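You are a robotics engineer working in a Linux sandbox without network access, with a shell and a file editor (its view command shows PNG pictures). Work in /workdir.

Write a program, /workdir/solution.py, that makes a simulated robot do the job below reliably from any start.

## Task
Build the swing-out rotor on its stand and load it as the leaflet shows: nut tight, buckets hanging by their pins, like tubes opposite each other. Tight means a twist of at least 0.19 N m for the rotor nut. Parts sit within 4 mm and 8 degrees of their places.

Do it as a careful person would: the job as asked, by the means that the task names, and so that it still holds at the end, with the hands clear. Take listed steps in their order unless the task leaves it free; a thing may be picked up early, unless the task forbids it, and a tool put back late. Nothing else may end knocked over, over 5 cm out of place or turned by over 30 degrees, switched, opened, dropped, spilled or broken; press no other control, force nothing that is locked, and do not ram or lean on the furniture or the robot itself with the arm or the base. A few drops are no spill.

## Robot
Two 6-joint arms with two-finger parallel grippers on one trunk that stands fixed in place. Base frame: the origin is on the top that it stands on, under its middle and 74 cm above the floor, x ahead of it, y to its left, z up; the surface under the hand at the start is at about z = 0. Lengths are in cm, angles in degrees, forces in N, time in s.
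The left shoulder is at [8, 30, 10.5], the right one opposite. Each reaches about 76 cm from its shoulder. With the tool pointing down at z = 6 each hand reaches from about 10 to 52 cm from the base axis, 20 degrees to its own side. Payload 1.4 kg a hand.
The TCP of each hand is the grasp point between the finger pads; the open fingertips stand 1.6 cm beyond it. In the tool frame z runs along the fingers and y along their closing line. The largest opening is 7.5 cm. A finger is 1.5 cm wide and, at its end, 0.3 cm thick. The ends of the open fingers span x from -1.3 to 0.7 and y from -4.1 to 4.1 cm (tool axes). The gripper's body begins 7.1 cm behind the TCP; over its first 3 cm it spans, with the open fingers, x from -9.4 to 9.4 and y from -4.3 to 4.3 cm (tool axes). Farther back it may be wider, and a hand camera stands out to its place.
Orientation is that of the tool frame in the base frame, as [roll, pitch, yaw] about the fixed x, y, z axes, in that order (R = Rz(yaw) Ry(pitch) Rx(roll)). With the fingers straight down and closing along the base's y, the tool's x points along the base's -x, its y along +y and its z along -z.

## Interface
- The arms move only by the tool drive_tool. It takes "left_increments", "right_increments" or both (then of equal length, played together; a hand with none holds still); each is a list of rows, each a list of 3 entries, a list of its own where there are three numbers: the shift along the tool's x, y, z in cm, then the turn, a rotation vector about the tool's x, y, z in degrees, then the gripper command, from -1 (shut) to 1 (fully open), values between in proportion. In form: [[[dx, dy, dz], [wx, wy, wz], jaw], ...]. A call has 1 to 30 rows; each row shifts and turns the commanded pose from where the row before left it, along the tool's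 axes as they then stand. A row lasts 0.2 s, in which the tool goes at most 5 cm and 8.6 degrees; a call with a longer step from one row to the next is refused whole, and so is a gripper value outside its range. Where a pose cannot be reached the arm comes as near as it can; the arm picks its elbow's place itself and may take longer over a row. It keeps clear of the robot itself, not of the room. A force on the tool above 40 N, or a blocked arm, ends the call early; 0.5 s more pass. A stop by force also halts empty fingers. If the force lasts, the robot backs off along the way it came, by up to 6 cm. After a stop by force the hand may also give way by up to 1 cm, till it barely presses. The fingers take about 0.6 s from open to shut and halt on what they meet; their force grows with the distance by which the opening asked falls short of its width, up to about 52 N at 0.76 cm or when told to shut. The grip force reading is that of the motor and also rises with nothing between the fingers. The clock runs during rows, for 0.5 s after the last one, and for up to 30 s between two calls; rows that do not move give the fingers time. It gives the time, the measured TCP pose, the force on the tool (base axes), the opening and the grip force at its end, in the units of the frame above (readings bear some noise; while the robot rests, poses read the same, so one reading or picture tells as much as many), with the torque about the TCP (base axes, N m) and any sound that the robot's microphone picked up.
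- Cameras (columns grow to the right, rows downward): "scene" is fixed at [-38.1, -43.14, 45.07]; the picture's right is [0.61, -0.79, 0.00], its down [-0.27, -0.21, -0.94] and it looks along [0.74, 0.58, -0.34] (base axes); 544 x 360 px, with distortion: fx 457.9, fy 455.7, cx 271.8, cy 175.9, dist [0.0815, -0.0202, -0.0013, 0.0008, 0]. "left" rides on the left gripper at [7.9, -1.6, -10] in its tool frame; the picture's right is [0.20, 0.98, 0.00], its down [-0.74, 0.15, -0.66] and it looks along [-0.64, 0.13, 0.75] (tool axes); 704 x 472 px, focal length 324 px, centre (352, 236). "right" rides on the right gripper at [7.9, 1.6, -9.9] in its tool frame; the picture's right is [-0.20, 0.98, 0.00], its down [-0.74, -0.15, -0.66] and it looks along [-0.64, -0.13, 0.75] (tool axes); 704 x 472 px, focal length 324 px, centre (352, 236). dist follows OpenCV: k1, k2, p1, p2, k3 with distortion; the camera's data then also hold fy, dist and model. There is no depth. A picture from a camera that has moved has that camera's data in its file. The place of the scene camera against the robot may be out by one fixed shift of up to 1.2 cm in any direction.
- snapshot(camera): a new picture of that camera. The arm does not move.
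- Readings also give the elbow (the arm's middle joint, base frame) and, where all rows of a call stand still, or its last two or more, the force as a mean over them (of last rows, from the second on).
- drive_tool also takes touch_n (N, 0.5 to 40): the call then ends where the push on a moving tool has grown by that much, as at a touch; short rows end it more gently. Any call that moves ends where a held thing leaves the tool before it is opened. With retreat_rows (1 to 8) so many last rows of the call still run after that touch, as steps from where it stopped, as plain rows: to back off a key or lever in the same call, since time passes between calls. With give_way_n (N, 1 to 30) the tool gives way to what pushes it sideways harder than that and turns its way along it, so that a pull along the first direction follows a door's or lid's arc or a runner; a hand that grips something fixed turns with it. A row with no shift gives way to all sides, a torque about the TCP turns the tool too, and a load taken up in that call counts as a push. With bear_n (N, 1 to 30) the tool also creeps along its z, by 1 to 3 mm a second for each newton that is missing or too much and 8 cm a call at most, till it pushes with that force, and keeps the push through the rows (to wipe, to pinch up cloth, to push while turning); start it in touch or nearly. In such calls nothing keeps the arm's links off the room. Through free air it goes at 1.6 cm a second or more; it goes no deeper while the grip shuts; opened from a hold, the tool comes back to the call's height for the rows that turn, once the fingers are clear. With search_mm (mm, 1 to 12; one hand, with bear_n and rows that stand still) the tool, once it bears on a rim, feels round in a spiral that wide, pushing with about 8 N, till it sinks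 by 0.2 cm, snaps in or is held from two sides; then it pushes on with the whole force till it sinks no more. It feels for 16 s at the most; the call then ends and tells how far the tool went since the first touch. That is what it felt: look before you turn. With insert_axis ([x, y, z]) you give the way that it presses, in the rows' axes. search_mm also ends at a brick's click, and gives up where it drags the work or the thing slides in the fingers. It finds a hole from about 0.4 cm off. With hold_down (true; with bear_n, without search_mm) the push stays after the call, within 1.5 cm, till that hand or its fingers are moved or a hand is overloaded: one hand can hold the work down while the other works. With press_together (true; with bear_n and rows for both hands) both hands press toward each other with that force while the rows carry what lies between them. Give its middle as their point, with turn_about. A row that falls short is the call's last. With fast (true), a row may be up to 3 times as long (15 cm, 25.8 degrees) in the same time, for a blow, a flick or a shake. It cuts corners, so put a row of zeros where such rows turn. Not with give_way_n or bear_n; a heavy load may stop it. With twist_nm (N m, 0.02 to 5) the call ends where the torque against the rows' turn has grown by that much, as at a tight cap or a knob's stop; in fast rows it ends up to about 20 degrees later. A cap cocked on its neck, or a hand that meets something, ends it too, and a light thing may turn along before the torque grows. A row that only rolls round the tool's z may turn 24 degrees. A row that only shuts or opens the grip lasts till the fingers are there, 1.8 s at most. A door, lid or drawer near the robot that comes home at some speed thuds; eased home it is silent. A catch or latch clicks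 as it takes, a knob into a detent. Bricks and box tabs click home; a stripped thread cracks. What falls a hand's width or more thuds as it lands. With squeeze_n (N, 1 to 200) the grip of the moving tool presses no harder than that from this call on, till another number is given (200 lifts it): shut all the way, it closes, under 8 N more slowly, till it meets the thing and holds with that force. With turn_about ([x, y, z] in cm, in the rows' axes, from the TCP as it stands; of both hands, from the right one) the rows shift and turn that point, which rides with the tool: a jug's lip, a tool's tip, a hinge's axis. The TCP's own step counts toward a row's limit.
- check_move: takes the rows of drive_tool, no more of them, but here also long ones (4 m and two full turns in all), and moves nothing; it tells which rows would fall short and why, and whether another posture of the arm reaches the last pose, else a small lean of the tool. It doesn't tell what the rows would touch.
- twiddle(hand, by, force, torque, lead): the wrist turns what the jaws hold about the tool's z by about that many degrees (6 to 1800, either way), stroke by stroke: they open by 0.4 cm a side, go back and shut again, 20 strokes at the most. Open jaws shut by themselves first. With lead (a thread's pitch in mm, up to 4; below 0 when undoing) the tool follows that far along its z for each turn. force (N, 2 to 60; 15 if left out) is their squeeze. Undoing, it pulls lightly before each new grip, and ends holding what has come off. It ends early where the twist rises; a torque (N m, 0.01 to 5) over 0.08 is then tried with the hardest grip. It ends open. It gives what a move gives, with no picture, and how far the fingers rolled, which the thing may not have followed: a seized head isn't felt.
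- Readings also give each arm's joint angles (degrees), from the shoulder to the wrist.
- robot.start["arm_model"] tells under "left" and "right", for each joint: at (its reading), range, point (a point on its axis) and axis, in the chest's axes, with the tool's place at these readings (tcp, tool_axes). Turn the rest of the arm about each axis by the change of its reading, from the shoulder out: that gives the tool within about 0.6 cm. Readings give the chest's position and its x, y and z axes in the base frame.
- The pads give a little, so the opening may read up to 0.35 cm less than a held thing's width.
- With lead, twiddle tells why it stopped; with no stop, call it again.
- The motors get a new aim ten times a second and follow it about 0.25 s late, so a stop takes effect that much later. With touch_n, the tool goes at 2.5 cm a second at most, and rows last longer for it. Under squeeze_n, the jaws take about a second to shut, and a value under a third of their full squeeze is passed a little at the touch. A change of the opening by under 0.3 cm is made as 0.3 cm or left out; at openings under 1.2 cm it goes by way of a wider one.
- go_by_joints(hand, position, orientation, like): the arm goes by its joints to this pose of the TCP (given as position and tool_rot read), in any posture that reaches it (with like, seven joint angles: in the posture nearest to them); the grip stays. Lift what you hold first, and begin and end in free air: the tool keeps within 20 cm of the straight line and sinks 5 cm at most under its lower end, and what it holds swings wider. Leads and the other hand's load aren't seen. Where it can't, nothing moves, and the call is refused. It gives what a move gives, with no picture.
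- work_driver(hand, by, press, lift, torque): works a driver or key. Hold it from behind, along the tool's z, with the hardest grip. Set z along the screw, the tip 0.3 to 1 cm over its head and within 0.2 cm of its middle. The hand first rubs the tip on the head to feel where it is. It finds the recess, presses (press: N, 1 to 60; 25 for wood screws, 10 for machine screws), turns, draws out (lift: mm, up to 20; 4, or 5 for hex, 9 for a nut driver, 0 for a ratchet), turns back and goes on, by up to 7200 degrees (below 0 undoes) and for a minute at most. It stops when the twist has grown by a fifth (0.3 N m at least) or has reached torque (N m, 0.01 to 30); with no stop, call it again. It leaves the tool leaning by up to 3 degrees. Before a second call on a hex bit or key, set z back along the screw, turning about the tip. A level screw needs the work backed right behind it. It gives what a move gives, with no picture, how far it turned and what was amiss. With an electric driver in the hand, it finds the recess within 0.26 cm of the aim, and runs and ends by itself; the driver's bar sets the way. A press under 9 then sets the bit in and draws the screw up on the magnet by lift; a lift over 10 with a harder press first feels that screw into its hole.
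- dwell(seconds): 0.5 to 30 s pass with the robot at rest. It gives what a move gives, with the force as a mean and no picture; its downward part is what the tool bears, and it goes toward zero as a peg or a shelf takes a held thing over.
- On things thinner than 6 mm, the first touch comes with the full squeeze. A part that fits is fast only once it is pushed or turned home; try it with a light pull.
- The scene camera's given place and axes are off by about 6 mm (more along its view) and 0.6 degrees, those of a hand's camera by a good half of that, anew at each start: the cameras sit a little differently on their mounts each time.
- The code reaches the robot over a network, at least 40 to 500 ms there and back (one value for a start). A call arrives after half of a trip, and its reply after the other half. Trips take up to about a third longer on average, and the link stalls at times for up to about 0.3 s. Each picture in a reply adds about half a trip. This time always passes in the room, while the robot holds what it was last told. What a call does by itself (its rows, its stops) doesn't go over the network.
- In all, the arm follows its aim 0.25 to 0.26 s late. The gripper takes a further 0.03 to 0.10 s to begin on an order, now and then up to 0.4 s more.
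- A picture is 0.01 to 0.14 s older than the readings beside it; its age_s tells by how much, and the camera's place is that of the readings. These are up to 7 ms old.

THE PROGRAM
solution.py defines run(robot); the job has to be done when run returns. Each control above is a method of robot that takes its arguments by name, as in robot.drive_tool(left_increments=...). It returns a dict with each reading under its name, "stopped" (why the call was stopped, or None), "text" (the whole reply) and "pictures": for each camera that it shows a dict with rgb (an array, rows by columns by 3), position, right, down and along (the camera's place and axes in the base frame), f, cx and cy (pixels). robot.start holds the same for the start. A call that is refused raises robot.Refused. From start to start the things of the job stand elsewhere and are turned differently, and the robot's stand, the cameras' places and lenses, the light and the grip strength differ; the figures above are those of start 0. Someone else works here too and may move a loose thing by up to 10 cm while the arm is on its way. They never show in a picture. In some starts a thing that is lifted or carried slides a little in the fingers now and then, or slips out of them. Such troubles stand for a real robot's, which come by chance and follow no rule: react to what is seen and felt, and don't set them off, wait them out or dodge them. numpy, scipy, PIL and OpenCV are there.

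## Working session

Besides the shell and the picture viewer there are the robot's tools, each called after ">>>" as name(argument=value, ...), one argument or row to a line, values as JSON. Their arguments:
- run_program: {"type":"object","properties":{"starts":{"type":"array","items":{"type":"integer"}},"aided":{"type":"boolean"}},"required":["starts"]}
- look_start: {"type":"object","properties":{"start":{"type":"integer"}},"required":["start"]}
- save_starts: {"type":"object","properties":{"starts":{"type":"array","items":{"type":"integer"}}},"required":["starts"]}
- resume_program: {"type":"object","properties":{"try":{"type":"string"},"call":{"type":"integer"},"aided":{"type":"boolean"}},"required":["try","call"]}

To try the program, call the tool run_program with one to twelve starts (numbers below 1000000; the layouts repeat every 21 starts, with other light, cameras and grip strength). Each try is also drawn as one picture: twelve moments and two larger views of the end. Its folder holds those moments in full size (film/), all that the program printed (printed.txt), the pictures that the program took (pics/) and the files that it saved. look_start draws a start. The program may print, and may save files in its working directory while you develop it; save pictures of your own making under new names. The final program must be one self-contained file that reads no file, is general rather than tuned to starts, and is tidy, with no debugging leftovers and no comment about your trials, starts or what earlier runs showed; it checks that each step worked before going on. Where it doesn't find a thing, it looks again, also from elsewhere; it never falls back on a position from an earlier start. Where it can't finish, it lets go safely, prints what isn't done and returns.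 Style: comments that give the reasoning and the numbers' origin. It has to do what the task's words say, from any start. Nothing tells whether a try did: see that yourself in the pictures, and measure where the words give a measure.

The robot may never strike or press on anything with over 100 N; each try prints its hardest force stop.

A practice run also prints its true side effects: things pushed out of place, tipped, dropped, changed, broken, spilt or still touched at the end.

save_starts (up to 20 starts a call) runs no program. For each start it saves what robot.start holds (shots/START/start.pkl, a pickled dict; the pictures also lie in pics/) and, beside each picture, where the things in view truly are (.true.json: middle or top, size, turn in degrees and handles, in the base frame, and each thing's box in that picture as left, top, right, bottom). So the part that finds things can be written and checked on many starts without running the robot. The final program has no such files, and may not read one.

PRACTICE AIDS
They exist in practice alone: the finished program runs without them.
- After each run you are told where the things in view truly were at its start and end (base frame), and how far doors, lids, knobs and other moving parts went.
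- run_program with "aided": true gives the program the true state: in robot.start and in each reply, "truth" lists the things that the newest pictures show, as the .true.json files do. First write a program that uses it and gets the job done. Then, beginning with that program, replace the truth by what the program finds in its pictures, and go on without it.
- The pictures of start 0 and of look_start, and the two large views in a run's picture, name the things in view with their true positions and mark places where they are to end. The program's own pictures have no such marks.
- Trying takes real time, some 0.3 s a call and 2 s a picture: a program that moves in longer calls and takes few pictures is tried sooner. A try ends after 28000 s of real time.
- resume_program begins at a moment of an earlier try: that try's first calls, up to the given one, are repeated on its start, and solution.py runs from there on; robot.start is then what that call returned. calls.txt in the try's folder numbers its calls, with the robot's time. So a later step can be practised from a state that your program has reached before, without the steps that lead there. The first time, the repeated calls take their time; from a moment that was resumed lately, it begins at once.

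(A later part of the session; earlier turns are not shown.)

```bash
cd /workdir && cat src/c_picture.py src/e_kin.py
```

```text
# ---------------------------------------------------------------------------- pictures

PIXEL_NOISE = 0.4  # of one edge sample; generous, as neighbours err alike
Fit = collections.namedtuple("Fit", "step info pull quality share count")


def camera_pose(data):
    axes = np.array([data["right"], data["down"], data["along"]]).T
    return pose(data["position"], Rotation.from_matrix(axes).as_matrix())


def pick_pixels(image, pixels, interpolation=cv2.INTER_LINEAR, beyond=None):
    """The image's values at pixels of any array shape."""
    flat = np.clip(pixels, -9, 9000).astype(np.float32).reshape(-1, 2)
    grid = np.resize(flat, (len(flat) // 512 + 1, 512, 2))  # remap() takes no long rows
    border = cv2.BORDER_REPLICATE if beyond is None else cv2.BORDER_CONSTANT
    values = cv2.remap(image, grid, None, interpolation, None, border, beyond or 0)
    return values.reshape(-1, *image.shape[2:])[:len(flat)].reshape(pixels.shape[:-1]
                                                                    + image.shape[2:])


class Picture:
    """A hand camera's picture, with the means to measure parts in it."""

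    def __init__(self, data, hand):
        self.hand, self.eye, self.gap = hand, hand.eye, hand.gap
        self.focal, self.centre = data["f"], np.array([data["cx"], data["cy"]]) - 0.5
        self.read = camera_pose(data) @ inv(self.eye.given_mount)
        self.camera = None  # its true pose, as the map has it
        rgb = np.asarray(data["rgb"], np.float32)
        if np.any(data.get("dist", 0)):
            lens = np.array([[self.focal, 0, self.centre[0]], [0, self.focal, self.centre[1]], EZ])
            rgb = cv2.undistort(rgb, lens, np.array(data["dist"], float))
        self.size = np.array(rgb.shape[1::-1])
        # The root evens out the grain between dark and bright parts.
        self.image = cv2.GaussianBlur(np.sqrt(rgb * 255), (0, 0), 0.7)
        smooth = cv2.GaussianBlur(self.image, (0, 0), 1.0)
        slopes = np.stack([cv2.Sobel(smooth, -1, k, 1 - k, scale=1 / 8) for k in (1, 0)], -1)
        strongest = (slopes ** 2).sum(-1).argmax(-1)
        self.slope = np.take_along_axis(slopes, strongest[..., None, None], 2)[:, :, 0]
        self.grain = max(1.5, 4 * float(np.median(norm(self.slope[::4, ::4]))))
        light = np.log(cv2.GaussianBlur(rgb, (0, 0), 1.2) + 4)
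        self.tone = np.dstack([light[..., 0] - light[..., 1], light[..., 2] - light[..., 1],
                               light[..., 1]])
        self.table_tone = None
        self.colours = {}
        self.mask = None

    def project(self, points, camera=None):
        camera = self.camera if camera is None else camera
        local = (points - camera[:3, 3]) @ camera[:3, :3]
        return local[..., :2] / np.maximum(local[..., 2:], 0.05) * self.focal + self.centre

    def mask_hand(self):
        """Marks the pixels that the hand itself covers."""
        mask = np.zeros(self.size[::-1], np.uint8)
        solids = [s for solid in FINGER_SOLIDS for s in on_fingers(solid, self.gap)]
        for solid in [*solids, list(itertools.product((-9, 0.3), (-4.4, 4.4), (-7.2, -10.5)))]:
            pixels = np.clip(self.project(np.array(solid), self.eye.mount), -4000, 4000)
            cv2.fillConvexPoly(mask, cv2.convexHull(pixels.round().astype(np.int32)), 1)
        self.mask = cv2.dilate(mask, np.ones((9, 9), np.uint8))
        self.mask[:3] = self.mask[-3:] = self.mask[:, :3] = self.mask[:, -3:] = 1

    def shows(self, pixels):
        return pick_pixels(self.mask, pixels, cv2.INTER_NEAREST, beyond=1) == 0

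    def greenest(self):
        """The tint of the greener of the bright pixels: the table's, if it is in view."""
        tones = self.tone[::6, ::6][self.mask[::6, ::6] == 0]
        tones = tones[tones[:, 2] > np.percentile(tones[:, 2], 90) - 0.45]
        green = tones[:, 0] + tones[:, 1]
        return np.median(tones[green <= np.percentile(green, 15) + 0.04, :2], 0)

    def expose(self):
        """A camera's colour cast stays, while its exposure changes from picture to picture."""
        tones = self.tone[::6, ::6][self.mask[::6, ::6] == 0]
        table = norm(tones[:, :2] - self.eye.table_tint) < 0.025
        light = np.median(tones[table, 2]) if table.mean() > 0.03 else np.percentile(tones[:, 2], 70)
        self.table_tone = np.r_[self.eye.table_tint, light]

    def colour(self, shape):
        """From 0 to 1, how much each pixel has the shape's colour; NaN where the hand is."""
        if shape not in self.colours:
            low, high = np.array(shape.colour, np.float32).T
            tone = self.tone - self.table_tone.astype(np.float32)
            within = np.minimum(tone - low, high - tone) / np.float32([0.02, 0.02, 0.1])
            within = np.minimum(np.minimum(within[..., 0], within[..., 1]), within[..., 2])
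            self.colours[shape] = np.where(self.mask, np.nan, np.clip(within + 0.5, 0, 1))
        return self.colours[shape]

    def colour_match(self, shape, frames):
        """For each pose: how much more of its colour is inside the outline than around it."""
        means = []
        for probes in (shape.inside, shape.outside):
            values = pick_pixels(self.colour(shape), self.project(carry(frames, probes)),
                                 cv2.INTER_NEAREST, beyond=math.nan)
            shown = np.isfinite(values).sum(-1)
            means.append(np.nansum(values, -1) / np.maximum(shown, 1))
            means[-1] = np.where(shown > 0.45 * len(probes), means[-1], np.nan)
        return means[0] - means[1]

    def outline(self, shape, frame, others=(), keyed=True, masked=True):
        """The edge samples in view, some 3 pixels apart, and their share of an unhidden part's."""
        eye = self.camera[:3, 3]
        own_eye = carry(inv(frame), eye)
        stride = 3 * norm(own_eye - shape.middle) / self.focal / shape.spacing
        edges = shape.edges(own_eye)
        edges = edges[np.unique(np.arange(0, len(edges), max(stride, 1)).astype(int))]
        edges = edges[~shape.hides(edges[:, :3], own_eye, -0.025) & (edges[:, 6] <= keyed)]
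        points = carry(frame, edges[:, :3])
        seen = self.shows(self.project(points)) if masked else np.ones(len(points), bool)
        for other, other_frame in others:
            back = inv(other_frame)
            seen[seen] = ~other.hides(carry(back, points[seen]), carry(back, eye), 0.06)
        return edges[seen], seen.sum() / max(len(seen), 1)

    def outermost(self, shape, edges, frame):
        """Which edge samples have the background on one side."""
        eye = carry(inv(frame), self.camera[:3, 3])
        way = edges[:, :3] - eye
        aside = 1.5 * norm(way)[:, None] / self.focal * unit(np.cross(way, edges[:, 3:6]))
        return ~(shape.hides(eye + 3 * (way + aside), eye, 0)
                 & shape.hides(eye + 3 * (way - aside), eye, 0))

    def linearise(self, edges, frame, pivot):
        """Pixels and normals of edge samples, and how a step of the part moves them across."""
        points = carry(frame, edges[:, :3])
        pixels = self.project(points)
        along = unit(self.project(points + 0.01 * edges[:, 3:6] @ frame[:3, :3].T) - pixels)
        normals = along[:, ::-1] * (-1, 1)
        depth = np.maximum((points - self.camera[:3, 3]) @ self.camera[:3, 2], 1)
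        push = np.c_[self.focal * normals, -(normals * (pixels - self.centre)).sum(1)]
        push = push @ self.camera[:3, :3].T / depth[:, None]
        return pixels, normals, np.c_[push, np.radians(np.cross(points - pivot, push))]

    def find_edges(self, pixels, normals, reach):
        """Offset along the normal and strength of the edge that best matches each sample."""
        offsets = np.arange(-reach - 1, reach + 1.01, 0.5)
        line = pixels[:, None] + offsets[:, None] * normals[:, None]
        aside = 1.2 * normals[:, None, ::-1] * (-1, 1)
        profile = pick_pixels(self.image, np.array([line - aside, line, line + aside]),
                              cv2.INTER_CUBIC).mean(0)
        slope = np.sqrt(((profile[:, 2:] - profile[:, :-2]) ** 2).mean(2))
        before, here, after, offsets = slope[:, :-2], slope[:, 1:-1], slope[:, 2:], offsets[2:-2]
        here_is_peak = (here >= before) & (here > after) & (here > self.grain)
        merit = here_is_peak * np.sqrt(here) * np.exp(-0.5 * (offsets / (0.6 * reach)) ** 2)
        exact = offsets + 0.25 * (before - after) / np.minimum(before - 2 * here + after, -1e-6)
        best = np.arange(len(pixels)), merit.argmax(1)
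        return exact[best] * here_is_peak[best], here[best] * here_is_peak[best]

    def best_shift(self, pixels, normals, reach):
        """The shift in the picture that lays the samples on the most edges."""
        steps = np.arange(-reach, reach + 1, 2.0)
        shifts = np.stack(np.meshgrid(steps, steps), -1).reshape(-1, 2)
        few = slice(None, None, len(pixels) // 150 + 1)
        slopes = pick_pixels(self.slope, pixels[few] + shifts[:, None])
        across = abs((slopes * normals[few]).sum(-1))
        lengthwise = abs((slopes * normals[few, ::-1] * (-1, 1)).sum(-1))
        merit = np.clip(across - lengthwise, 0, 3 * self.grain).mean(1)
        return shifts[(merit * np.exp(-0.15 * (norm(shifts) / reach) ** 2)).argmax()]

    def fit(self, shape, frame, spread, others=(), keyed=True, masked=True):
        """Fits a shape to the edges, from a pose whose error has the covariance `spread`.

        The result's step, about the shape's middle, leads to the fitted pose; info and pull are
        the normal equations of the picture alone. None means that too little is in view.
        """
        pivot = carry(frame, shape.middle)
        prior, step = inv(spread + 1e-6 * np.eye(6)), np.zeros(6)
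        for stage, reach in enumerate((0, 6, 4, 3, 2, 2)):
            now = nudged(frame, step, pivot)
            if stage in (0, 1, 3):
                edges, share = self.outline(shape, now, others, keyed, masked)
                if len(edges) < 16:
                    return None
                # Inner edges are faint and would catch on the outline while the pose is rough.
                outer = self.outermost(shape, edges, now)
                if stage < 3 and outer.mean() > 0.25 and shape is not ROTOR:
                    edges = edges[outer]
            pixels, normals, moves = self.linearise(edges, now, pivot + step[:3])
            if reach:
                offsets, strength = self.find_edges(pixels, normals, reach)
            else:
                doubt = math.sqrt(np.percentile(((moves @ spread) * moves).sum(1), 90))
                if doubt < 1.5:
                    continue
                offsets = normals @ self.best_shift(pixels, normals, min(3 * doubt // 2 * 2, 50))
                strength = np.full(len(edges), 0.3 * self.grain)
            offsets = offsets + moves @ step
            for _ in range(4):  # reweighted least squares, so that stray edges lose their say
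                miss = offsets - moves @ step
                weight = np.minimum(strength / (4 * self.grain), 1) / PIXEL_NOISE ** 2
                weight = weight / (1 + (miss / (0.25 * reach)) ** 2) if reach else weight
                info, pull = (moves.T * weight) @ moves, (moves.T * weight) @ offsets
                step = np.linalg.solve(info + prior, pull)
        quality = np.average((strength > 0) & (abs(offsets - moves @ step) < 0.8), weights=1 + outer)
        return Fit(step, info, pull, quality, share, len(edges))

    def find_turn(self, shape, frame, others):
        """The turn at which the pins or the square shaft match; None where it is not clear."""
        turns = np.arange(0, shape.period, 2.5)
        merits = np.zeros(len(turns))
        for k, turn in enumerate(turns):
            turned = frame @ upright((0, 0, 0), turn)
            edges = self.outline(shape, turned, others)[0]
            edges = edges[edges[:, 6] > 0]
            if len(edges):
                offsets, strength = self.find_edges(*self.linearise(edges, turned, EZ)[:2], 2)
                merits[k] = np.sum(np.minimum(strength / (3 * self.grain), 1)
                                   * np.exp(-(offsets / 0.9) ** 2) - 0.25)
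        best = merits.argmax()
        rival = merits[abs(wrap(turns - turns[best], shape.period)) > 14].max()
        return turns[best] if merits[best] > max(3, 1.4 * rival + 1) else None


class Eye:
    """A hand camera's place on its gripper, which the open fingers' outline tells."""

    # The mounts are off by some 3 mm and 0.3 degrees.
    SPREAD = np.diag([0.35, 0.35, 0.35, 0.35, 0.35, 0.35]) ** 2

    def __init__(self, data, tool):
        self.given_mount = self.mount = inv(tool) @ camera_pose(data)
        self.info, self.pull = inv(self.SPREAD), np.zeros(6)
        self.table_tint = None

    def calibrate(self, picture):
        picture.camera = self.given_mount
        shift = lever(-self.given_mount[:3, 3])
        fit = picture.fit(FINGERS, np.eye(4), shift @ self.SPREAD @ shift.T, masked=False)
        if fit and fit.quality > 0.5:
            self.info, self.pull = self.info + shift.T @ fit.info @ shift, self.pull + shift.T @ fit.pull
            step = shift @ np.linalg.solve(self.info, self.pull)
            self.mount = inv(nudged(np.eye(4), step, np.zeros(3))) @ self.given_mount


# The part of the table where the job's things may stand, in steps of 0.5 cm.
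TABLE_X, TABLE_Y = np.arange(-12, 85, 0.5), np.arange(-58, 80, 0.5)
TABLE_GRID = np.stack(np.meshgrid(TABLE_X, TABLE_Y, [0.0], indexing="ij"), -1).reshape(-1, 3)

class Linkage:
    """An arm's geometry, from the robot's own arm model."""

    def __init__(self, start, side):
        model = start["arm_model"][side]
        real = [0, 1, 3, 4, 5, 6]  # the third of the seven joints is a dummy
        point = np.array(model["point"])[real] + start["chest position"]
        axis = np.array(model["axis"])[real]
        reach = np.linalg.lstsq(np.c_[axis[4], -axis[5]], point[5] - point[4], rcond=None)[0][0]
        wrist = point[4] + reach * axis[4]  # where the last two axes meet
        tcp = np.array(model["tcp"]) + start["chest position"]
        tool_axes = np.array(model["tool_axes"])
        self.base = np.r_[point[0, :2], point[1, 2]]
        self.shoulder_out = norm(point[1] - self.base)
        self.upper, self.fore, self.neck = norm(np.diff([*point[1:4], wrist], axis=0))
        self.wrist_in_tool = tool_axes @ (wrist - tcp)
        self.zero, self.sign = np.zeros(6), np.ones(6)
        angles, _, axes = self.solve(pose(tcp, tool_axes.T)[None])
        self.sign = np.sign((axes[0] * axis).sum(1))
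        self.zero = np.array(model["at"])[real] - self.sign * angles[0]
        self.range = np.array(model["range"])[real]

    def solve(self, tools):
        """For each tool pose, elbow up: joint angles, a point on each joint's axis, the axes."""
        along = tools[:, :3, 2]
        wrist = carry(tools, [self.wrist_in_tool])[:, 0]
        swing = np.degrees(np.arctan2(*(wrist - self.base).T[1::-1]))
        out, side = heading(swing), heading(swing + 90)
        lean = (along * side).sum(1)
        neck = unit(along - lean[:, None] * side)
        shoulder, knuckle = self.base + self.shoulder_out * out, wrist - self.neck * neck
        span = norm(knuckle - shoulder)

        def from_vertical(v):
            return np.arctan2((v * out).sum(1), v[:, 2]) % (2 * math.pi)

        def corner(a, b, opposite):
            return np.arccos(np.clip((a * a + b * b - opposite * opposite) / (2 * a * b), -1, 1))

        lift = from_vertical(knuckle - shoulder) - corner(self.upper, span, self.fore)
        bend = math.pi - corner(self.upper, self.fore, span)
        elbow = shoulder + self.upper * (np.sin(lift)[:, None] * out + np.cos(lift)[:, None] * EZ)
        cross = np.cross(neck, side)
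        roll = np.arctan2((np.cross(-cross, tools[:, :3, 0]) * along).sum(1),
                          -(cross * tools[:, :3, 0]).sum(1))
        angles = np.degrees([np.radians(swing), lift, bend, from_vertical(neck) - lift - bend,
                             np.arcsin(np.clip(lean, -1, 1)), roll]).T
        points = np.stack([self.base + 0 * out, shoulder, elbow, knuckle, wrist, wrist], 1)
        axes = np.stack([EZ + 0 * out, side, side, side, cross, along], 1)
        return self.zero + self.sign * wrap(angles), points, axes

    def leeway(self, tools):
        """Degrees left to the nearest joint limit or to a straight elbow, and the joints' places."""
        angles, points, _ = self.solve(tools)
        left = np.minimum(angles - self.range[:, 0], self.range[:, 1] - angles).min(1)
        bend = self.sign[2] * (angles[:, 2] - self.zero[2])
        # Near a straight elbow 4 degrees of bend give as little room as 1 does elsewhere.
        return np.minimum(left, (bend - 12) / 4), points
```

```bash
cd /workdir && cat src/f_map.py src/g_arm.py
```

```text
# ---------------------------------------------------------------------------- the map

# A fit counts if half of its edges are found and its chi-square against the map is not too high.
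LEAST_QUALITY, MOST_SURPRISE = 0.5, 45


def spread(shift, turn):
    """A covariance from standard deviations of the shift and the turn (each one or three)."""
    return np.diag(np.r_[np.broadcast_to(shift, 3), np.broadcast_to(turn, 3)] ** 2.0)


class Hand:
    """Where a hand truly is, given what its motors read."""

    # Standard deviations of the errors: the six joints' zeros, the sag of three joints at 30 cm
    # of overhang, the arm's foot, the tool, and a rest that holds only near the last picture.
    ERRORS = np.r_[0.6, 0.6, 0.6, 2.4, 2.0, 2.4, [0.35] * 3, 2.0, 2.0, 1.0, 0.4, 0.9, 0.3,
                   [0.15] * 3, [0.5] * 3, [0.08] * 3, [0.2] * 3]

    def __init__(self, start, side):
        self.side, self.linkage = side, Linkage(start, side)
        self.read = self.anchor = self.home = self.pose_in(start)
        self.eye = Eye(start["pictures"][side], self.read)
        self.errors = np.zeros(len(self.ERRORS))
        self.slot = None

    def pose_in(self, reply):
        axes = Rotation.from_euler("xyz", reply[self.side + "_tool_rot"], degrees=True)
        return pose(reply[self.side + "_position"], axes.as_matrix())

    def nearness(self, reads):
        """From 1 at the posture of the last picture to 0 far from it."""
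        apart = (norm(reads[..., :3, 3] - self.anchor[:3, 3])
                 + 0.3 * norm(rotvec(reads @ inv(self.anchor))))
        return np.exp(-apart / 25)

    def effects(self, reads):
        """For each reading, the step about the TCP that each of the errors makes."""
        _, points, axes = self.linkage.solve(reads)
        tcp = reads[:, None, :3, 3]
        joints = np.concatenate([np.radians(np.cross(axes, tcp - points)), axes], 2)
        overhang = (np.cross(axes[:, 1:4], tcp - points[:, 1:4]) @ EZ)[..., None] / 30
        joints = np.concatenate([joints, joints[:, 1:4] * overhang], 1).transpose(0, 2, 1)
        return np.concatenate([joints, lever(tcp[:, 0] - self.linkage.base), in_axes(reads),
                               self.nearness(reads)[:, None, None] * np.eye(6)], 2)

    def true(self, read=None):
        read = self.read if read is None else read
        return nudged(read, self.effects(read[None])[0] @ self.errors, read[:3, 3])

    def to_read(self, tools, rounds=3):
        """What the motors will read when the tool truly has these poses."""
        reads = tools
        for _ in range(rounds):
            steps = self.effects(reads) @ self.errors
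            reads = pose(tools[:, :3, 3] - steps[:, :3], rot(-steps[:, 3:]) @ tools[:, :3, :3])
        return reads


class Thing:
    """A part in the map. Its pose is given in its parent: a hand, another thing, or the room."""

    def __init__(self, shape, local, slot):
        self.shape, self.local, self.slot, self.parent = shape, local, slot, None
        self.turn_known = shape.period == 0 or shape in (ROTOR, LEAFLET)
        self.merit = 0.0  # rises with each picture that shows it, falls with each that should
        self.seat = None  # where it was put, once that is done

    @property
    def frame(self):
        if self.parent is None:
            return self.local
        return (self.parent.true() if isinstance(self.parent, Hand) else self.parent.frame) @ self.local

    @property
    def place(self):
        return self.frame[:3, 3]


def standing(shape, shift):
    """How well the pose of a part that stands free is known; tubes lean in their rack."""
    lean = 1.5 if shape in TUBES else 0.1
    return spread((shift, shift, 0.08 if shape in TUBES else 0.02), (lean, lean, 4 * shift))


class Map:
    """One Kalman filter over the hands' errors and the things' poses (each in its own axes)."""

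    def __init__(self, hands):
        self.hands, self.things = hands, []
        self.cover = np.zeros((0, 0))
        for hand in hands:
            hand.slot, hand.errors = self.allot(np.diag(hand.ERRORS ** 2)), 0 * hand.ERRORS
        for hand in hands:  # at the start pose they turn the tool, but hardly shift the TCP
            rows = np.zeros((6, len(self.cover)))
            rows[:, hand.slot] = hand.effects(hand.home[None])[0]
            self.update(rows, np.diag([1, 1, 1, 0, 0, 0]) / 0.35 ** 2, np.zeros(6))

    def allot(self, covariance):
        slot = slice(len(self.cover), len(self.cover) + len(covariance))
        self.cover = np.pad(self.cover, (0, len(covariance)))
        self.cover[slot, slot] = covariance
        return slot

    def add(self, shape, frame, covariance):
        self.things.append(Thing(shape, frame, self.allot(covariance)))
        return self.things[-1]

    def of(self, *shapes):
        return [thing for thing in self.things if thing.shape in shapes]

    def put(self, thing, parent, local, covariance):
        """Gives a thing a new pose, and forgets what was known of the old one."""
        thing.parent, thing.local = parent, local
        self.cover[thing.slot] = self.cover[:, thing.slot] = 0
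        self.cover[thing.slot, thing.slot] = covariance

    def loosen(self, thing, covariance):
        self.cover[thing.slot, thing.slot] += covariance

    def rows(self, node, pivot):
        """The step about the pivot that each unknown makes a hand or a thing take."""
        rows = np.zeros((6, len(self.cover)))
        while isinstance(node, Thing):
            frame = node.frame
            rows[:, node.slot] = lever(pivot - frame[:3, 3]) @ in_axes(frame)
            node = node.parent
        if node:
            rows[:, node.slot] = lever(pivot - node.true()[:3, 3]) @ node.effects(node.read[None])[0]
        return rows

    def doubt(self, thing, other, pivot):
        """The covariance of a thing's pose against a hand's or another thing's."""
        rows = self.rows(thing, pivot) - self.rows(other, pivot)
        return rows @ self.cover @ rows.T

    def update(self, rows, info, pull):
        gain = self.cover @ rows.T @ inv(np.eye(6) + info @ rows @ self.cover @ rows.T)
        change = gain @ pull
        self.cover -= gain @ info @ rows @ self.cover
        self.cover = (self.cover + self.cover.T) / 2
        for hand in self.hands:
            hand.errors = hand.errors + change[hand.slot]
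        for thing in self.things:
            step = change[thing.slot]
            thing.local = thing.local @ pose(step[:3], rot(step[3:]))

    def begin(self, picture):
        """Takes the hand to a picture's posture, where its passing error is partly a new one."""
        hand = picture.hand
        hand.read = picture.read
        kept = min(hand.nearness(hand.read), 0.97)
        rest = np.arange(hand.slot.stop - 6, hand.slot.stop)
        hand.errors[-6:] *= kept
        self.cover[rest] *= kept
        self.cover[:, rest] *= kept
        self.cover[rest, rest] += (1 - kept ** 2) * hand.ERRORS[-6:] ** 2
        hand.anchor = hand.read
        picture.camera = hand.true() @ hand.eye.mount
        picture.mask_hand()
        picture.expose()

    def in_front(self, picture, shape, frame, but=None):
        """The things that may hide part of a shape at this pose."""
        eye = picture.camera[:3, 3]

        def cone(shape, frame):
            way = carry(frame, shape.height / 2 * EZ) - eye
            size = math.hypot(shape.radius + 1, shape.height / 2)
            return unit(way), math.asin(min(size / norm(way), 1))

        way, width = cone(shape, frame)
        others = [(thing.shape, thing.frame) for thing in self.things if thing is not but]
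        return [other for other in others for other_way, other_width in [cone(*other)]
                if math.acos(np.clip(way @ other_way, -1, 1)) < width + other_width]

    def try_fit(self, picture, shape, frame, doubt, keyed, but=None):
        """Fits a shape. Returns the fit, softened by its systematic errors, and its surprise."""
        way = carry(frame, shape.middle) - picture.camera[:3, 3]
        # Outlines look up to 0.15 pixels too wide or narrow, and sizes are known to 0.3 per cent.
        size = 1.3 if shape in TUBES else shape.radius + shape.height / 3
        scale = 0.003 + 0.15 * norm(way) / picture.focal / size
        bias = spread(0.006 + 0.0005 * norm(way), 25 * scale) * (30 if shape is LEAFLET else 1)
        bias[:3, :3] += np.outer(way, way) * scale ** 2
        fit = picture.fit(shape, frame, doubt + bias, self.in_front(picture, shape, frame, but), keyed)
        if fit is None:
            return None, 0
        soften = inv(np.eye(6) + fit.info @ bias)
        return (fit._replace(info=soften @ fit.info, pull=soften @ fit.pull),
                fit.step @ inv(doubt + bias) @ fit.step)

    def measure(self, picture, thing, slack=None, most_surprise=MOST_SURPRISE):
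        """Looks for a thing where the map has it: True, False, or None if it is out of view.

        With slack, the thing may have moved by that much since it was seen last.
        """
        shape, hand = thing.shape, picture.hand
        pivot = carry(thing.frame, shape.middle)
        rows = self.rows(thing, pivot) - self.rows(hand, pivot)
        doubt = rows @ self.cover @ rows.T
        if slack is not None:
            doubt = doubt + rows[:, thing.slot] @ slack @ rows[:, thing.slot].T
        fit, surprise = self.try_fit(picture, shape, thing.frame, doubt, thing.turn_known, thing)
        self.note(picture, thing, fit, surprise)
        if fit is None or fit.share < 0.25:
            return None
        if fit.quality < LEAST_QUALITY or surprise > most_surprise:
            return False if fit.share > 0.5 else None
        if slack is not None:
            self.loosen(thing, slack)
        self.update(rows, fit.info, fit.pull)
        picture.camera = hand.true() @ hand.eye.mount
        return True

    def note(self, *args):
        pass

    def turn(self, picture, thing):
        """Finds the turn of the stand's shaft or of a bucket's pins afresh, from near by."""
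        near = norm(thing.place - picture.camera[:3, 3]) < (24 if thing.turn_known else 33)
        if thing.shape not in (STAND, BUCKET) or not near:
            return False
        others = self.in_front(picture, thing.shape, thing.frame, thing)
        turn = picture.find_turn(thing.shape, thing.frame, others)
        if turn is None:
            return False
        twist = upright((0, 0, 0), wrap(turn, thing.shape.period))
        if thing.turn_known and abs(yaw_of(twist)) < 4:
            return True
        change = np.eye(len(self.cover))
        change[thing.slot, thing.slot] = in_axes(twist).T
        self.cover = change @ self.cover @ change.T
        self.loosen(thing, spread(0, (0, 0, 3)))
        thing.local, thing.turn_known = thing.local @ twist, True
        for child in self.things:
            if child.parent is thing:
                child.local = inv(twist) @ child.local
        return bool(self.measure(picture, thing))

    def in_view(self, picture, farthest):
        """The things ahead of the camera, those that look largest first."""
        found = []
        for thing in self.things:
            middle = carry(thing.frame, thing.shape.middle)
            distance = norm(middle - picture.camera[:3, 3])
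            rim = picture.focal * thing.shape.radius / distance
            off_centre = abs(picture.project(middle) - picture.centre)
            if thing.shape.colour and distance < farthest and all(off_centre < picture.size / 2 + rim):
                found.append((-rim * (thing.shape is not LEAFLET), len(found), thing))
        return [thing for *_, thing in sorted(found)]

    def discover(self, picture, shape, near=None):
        """Adds the parts of one kind that stand in view and are not in the map yet."""
        eye = picture.camera[:3, 3]
        spots = TABLE_GRID + TUBE_FOOT * (shape in TUBES) * EZ
        spots = spots[norm(spots - eye) < 30 + 9 * shape.radius + 3 * shape.height]
        if near is not None:
            spots = spots[norm(spots - near) < 16]
        spots = spots[(abs(picture.project(spots + shape.middle) - picture.centre)
                       < picture.size / 2).all(1)]
        core = ring(2.9, 1.2, 6) if shape is ROTOR else shape.inside[::len(shape.inside) // 5]
        tint = pick_pixels(picture.colour(shape), picture.project(spots[:, None] + core), beyond=0)
        spots = spots[(tint > 0.5).mean(1) > (0.8 if shape is ROTOR else 0.4)]
        if shape is ROTOR:  # it is costly to try in all turns, so leave out wide pale areas
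            around = picture.project(spots[:, None] + ring(9.2, 0, 12))
            spots = spots[(pick_pixels(picture.colour(shape), around) > 0.5).mean(1) < 0.4]
        if not len(spots):
            return []
        away = np.degrees(np.arctan2(*(spots - eye).T[1::-1]))
        yaws = np.arange(0, 90, 6.0)[:, None] + 0 * away if shape is ROTOR else away[None]
        frames = pose(spots, rot(yaws.reshape(-1, 1) * EZ).reshape(*yaws.shape, 3, 3))
        frames = frames.reshape(-1, 4, 4)
        matches = np.nan_to_num(picture.colour_match(shape, frames))
        rows = self.rows(picture.hand, eye)
        camera_doubt = rows @ self.cover @ rows.T
        matches[self.taken(shape, frames[:, :3, 3])] = 0
        found = []
        for _ in range(shape.count + 5):
            if matches.max() < 0.4:
                break
            frame = frames[matches.argmax()].copy()
            close = norm(frames[:, :3, 3] - frame[:3, 3]) < max(2, shape.radius)
            frame[:3, 3] = frames[close & (matches > matches.max() - 0.04), :3, 3].mean(0)
            matches[close] = 0
            pivot = carry(frame, shape.middle)
            doubt = (lever(shape.middle) @ standing(shape, 0.6) @ lever(shape.middle).T
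                     + lever(pivot - eye) @ camera_doubt @ lever(pivot - eye).T)
            fit, surprise = self.try_fit(picture, shape, frame, doubt, shape is ROTOR)
            if fit is None:
                continue
            fitted = nudged(frame, fit.step, pivot)
            match = picture.colour_match(shape, fitted[None])[0]
            self.note(picture, (shape, frame, match), fit, surprise)
            if (fit.share > 0.5 and fit.quality > LEAST_QUALITY and fit.quality + match > 1.25
                    and surprise < MOST_SURPRISE / 2 and not self.taken(shape, fitted[:3, 3])):
                thing = self.add(shape, frame, standing(shape, 5))
                rows = self.rows(thing, pivot) - self.rows(picture.hand, pivot)
                self.update(rows, fit.info, fit.pull)
                picture.camera = picture.hand.true() @ picture.hand.eye.mount
                thing.merit = fit.quality * match
                found.append(thing)
        return found

    def taken(self, shape, places):
        """Whether a part at these places would stand where the map has another."""
        taken = np.zeros(places.shape[:-1], bool)
        for thing in self.things:
            if thing.shape is LEAFLET:
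                taken |= (abs(carry(inv(thing.frame), places)[..., :2]) < (21, 9.6)).all(-1)
            elif thing.shape is not RACK and thing.parent is None:
                room = 0.75 * (min(thing.shape.radius, 6) + min(shape.radius, 6))
                taken |= norm(places[..., :2] - thing.place[:2]) < room
        return taken

    @staticmethod
    def from_above(pictures, shape):
        """For each spot of the table, from -1 to 1, how often it has the shape's colour."""
        votes, voters = np.zeros((2, len(TABLE_GRID)))
        for picture in pictures:
            tint = pick_pixels(picture.colour(shape), picture.project(TABLE_GRID),
                               cv2.INTER_NEAREST, beyond=math.nan)
            votes += np.nan_to_num(2 * tint - 1)
            voters += np.isfinite(tint)
        return np.float32(votes / (voters + 0.2)).reshape(len(TABLE_X), -1)

    def find_leaflet(self, pictures):
        """Finds the leaflet's lower edge, where paper meets table in the view from above."""
        paper = self.from_above(pictures, LEAFLET)
        around = np.moveaxis(np.mgrid[-27:27.1:0.5, -27:27.1:0.5], 0, -1)
        best = 0.0, None
        for yaw in np.arange(-180, 0, 2.0):  # it faces the robot's side of the table
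            x, y = np.moveaxis(around @ rot(yaw * EZ)[:2, :2], -1, 0)
            on = (abs(x) < 21) & (y > -9.65) & (y < -7)
            off = (abs(x) < 24) & (y > -12) & (y < -7) & ~on
            on, off = (cv2.filter2D(paper, -1, np.float32(strip / strip.sum()),
                                    borderType=cv2.BORDER_CONSTANT) for strip in (on, off))
            merit = np.maximum(on, 0) * np.maximum(-off, 0)
            if merit.max() > best[0]:
                best = merit.max(), upright(TABLE_GRID[merit.argmax()], yaw)
        self.note(None, ("leaflet", *best), None, 0)
        if best[0] > 0.15:
            self.add(LEAFLET, best[1], spread((1.5, 0.7, 0.02), (0.5, 0.1, 2)))
# ---------------------------------------------------------------------------- moving an arm

class Arm(Hand):
    """Drives one arm through true poses."""

    # A swing that dies away leaves each joint in the middle of its band of friction.
    SHAKE = (2.0, -1.7, 1.4, -1.1, 0.8, -0.5, 0.0)
    SHAKE_AXES = unit(np.array(list(itertools.product((1, 2, 3), range(-3, 4), range(-3, 4))), float))
    DROP = 1.0  # the last stretch of every approach leads down, so that friction acts alike

    def __init__(self, robot, side):
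        super().__init__(robot.start, side)
        self.robot = robot
        self.aim = self.read  # the commanded pose, which the rows' increments add to
        self.lag = np.zeros(6)  # by how much the joints' aims must lead, coming down
        self.opening, self.squeeze = OPEN, 200
        self.gap = robot.start[side + "_finger_gap"]
        self.load = None
        self.parked = False

    def take_in(self, reply):
        self.reply = reply
        self.read, self.gap = self.pose_in(reply), reply[self.side + "_finger_gap"]

    def play(self, aims, openings=None, **options):
        """Commands one pose a row. Returns why the robot stopped early, if it did."""
        openings = np.broadcast_to(self.opening if openings is None else openings, len(aims))
        rows, self.parked = [], False
        for aim, opening in zip(aims, openings):
            step, self.aim, self.opening = inv(self.aim) @ aim, aim, float(opening)
            rows.append([step[:3, 3].tolist(), rotvec(step).tolist(), 2 * self.opening / OPEN - 1])
        for first in range(0, len(rows), 30):
            self.take_in(self.robot.drive_tool(**{self.side + "_increments": rows[first:first + 30]},
                                               squeeze_n=self.squeeze, **options))
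            if self.reply["stopped"]:
                self.aim = self.read
                return self.reply["stopped"]
        return None

    def aims_for(self, tools):
        reads = self.to_read(np.array(tools))
        steps = self.effects(reads)[:, :, :6] @ self.lag
        return pose(reads[:, :3, 3] + steps[:, :3], rot(steps[:, 3:]) @ reads[:, :3, :3])

    def run(self, aims, **options):
        """Plays aims, with further rows between those too far apart, and comes to rest."""
        aims = [self.aim, *aims]
        stopped = self.play([*(aim for pair in zip(aims, aims[1:]) for aim in between(*pair, 4, 8)),
                             aims[-1]], **options)
        if stopped:
            raise Trouble(f"the {self.side} arm was stopped: {stopped}")

    def follow(self, tools, opening=None):
        self.opening = self.opening if opening is None else opening
        self.run(self.aims_for(tools))
        if norm(self.true()[:3, 3] - tools[-1][:3, 3]) > 2.5:
            self.aim = self.read
            raise Trouble(f"the {self.side} arm fell short")

    def rise(self, height):
        """Moves straight up, or down; slowly at first, while a part may still be in its hole."""
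        self.run([raised(self.aim, math.copysign(z, height))
                  for z in [*np.arange(0.3, abs(height), 0.9), abs(height)]])

    def set_opening(self, opening):
        self.opening = min(opening, OPEN)
        self.run([self.aim])

    def shut(self, squeeze):
        self.squeeze, self.opening = squeeze, 0.0
        self.run([self.aim] * 2)

    def shake(self, aim, pivot, amounts):
        """Aims that swing about the pivot, round the axis that stirs all joints best."""
        joints = lever(pivot - aim[:3, 3]) @ self.effects(aim[None])[0, :, :6]
        swing = self.linkage.solve(aim[None])[2][0, 1]  # the shoulder's axis
        axes = self.SHAKE_AXES @ np.array([swing, np.cross(swing, EZ), EZ])
        stir = abs(np.linalg.pinv(joints, 1e-3)[:, 3:] @ axes.T).min(0)
        axis = axes[stir.argmax()] * min(0.8 / stir.max(), 1.8)
        return [about(pivot, amount * axis) @ aim for amount in amounts]

    def arrive(self, goal, pivot, within, tries=4):
        """Comes down to a pose until the pivot, which rides with the tool, is that near its place."""
        for _ in range(tries):
            aim = self.aims_for([goal])[0]
            top = raised(aim, self.DROP)
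            above = raised(self.aim, max(top[2, 3] - self.aim[2, 3], 0))
            self.run([above, top, *self.shake(top, pivot + self.DROP * EZ, self.SHAKE),
                      *raised(aim, self.DROP * np.array([0.6, 0.25, 0.08, 0]))])
            miss = step_between(self.true(), goal, pivot)
            if norm(miss[:3]) > 1.5:
                raise Trouble(f"the {self.side} hand is held back")
            joints = lever(pivot - self.read[:3, 3]) @ self.effects(self.read[None])[0, :, :6]
            self.lag = np.clip(self.lag + np.linalg.pinv(joints, 1e-3) @ miss, -3, 3)
            if norm(miss[:3] * (1, 1, 0.5)) < within and norm(miss[3:]) < 0.6 + 6 * within:
                return
```

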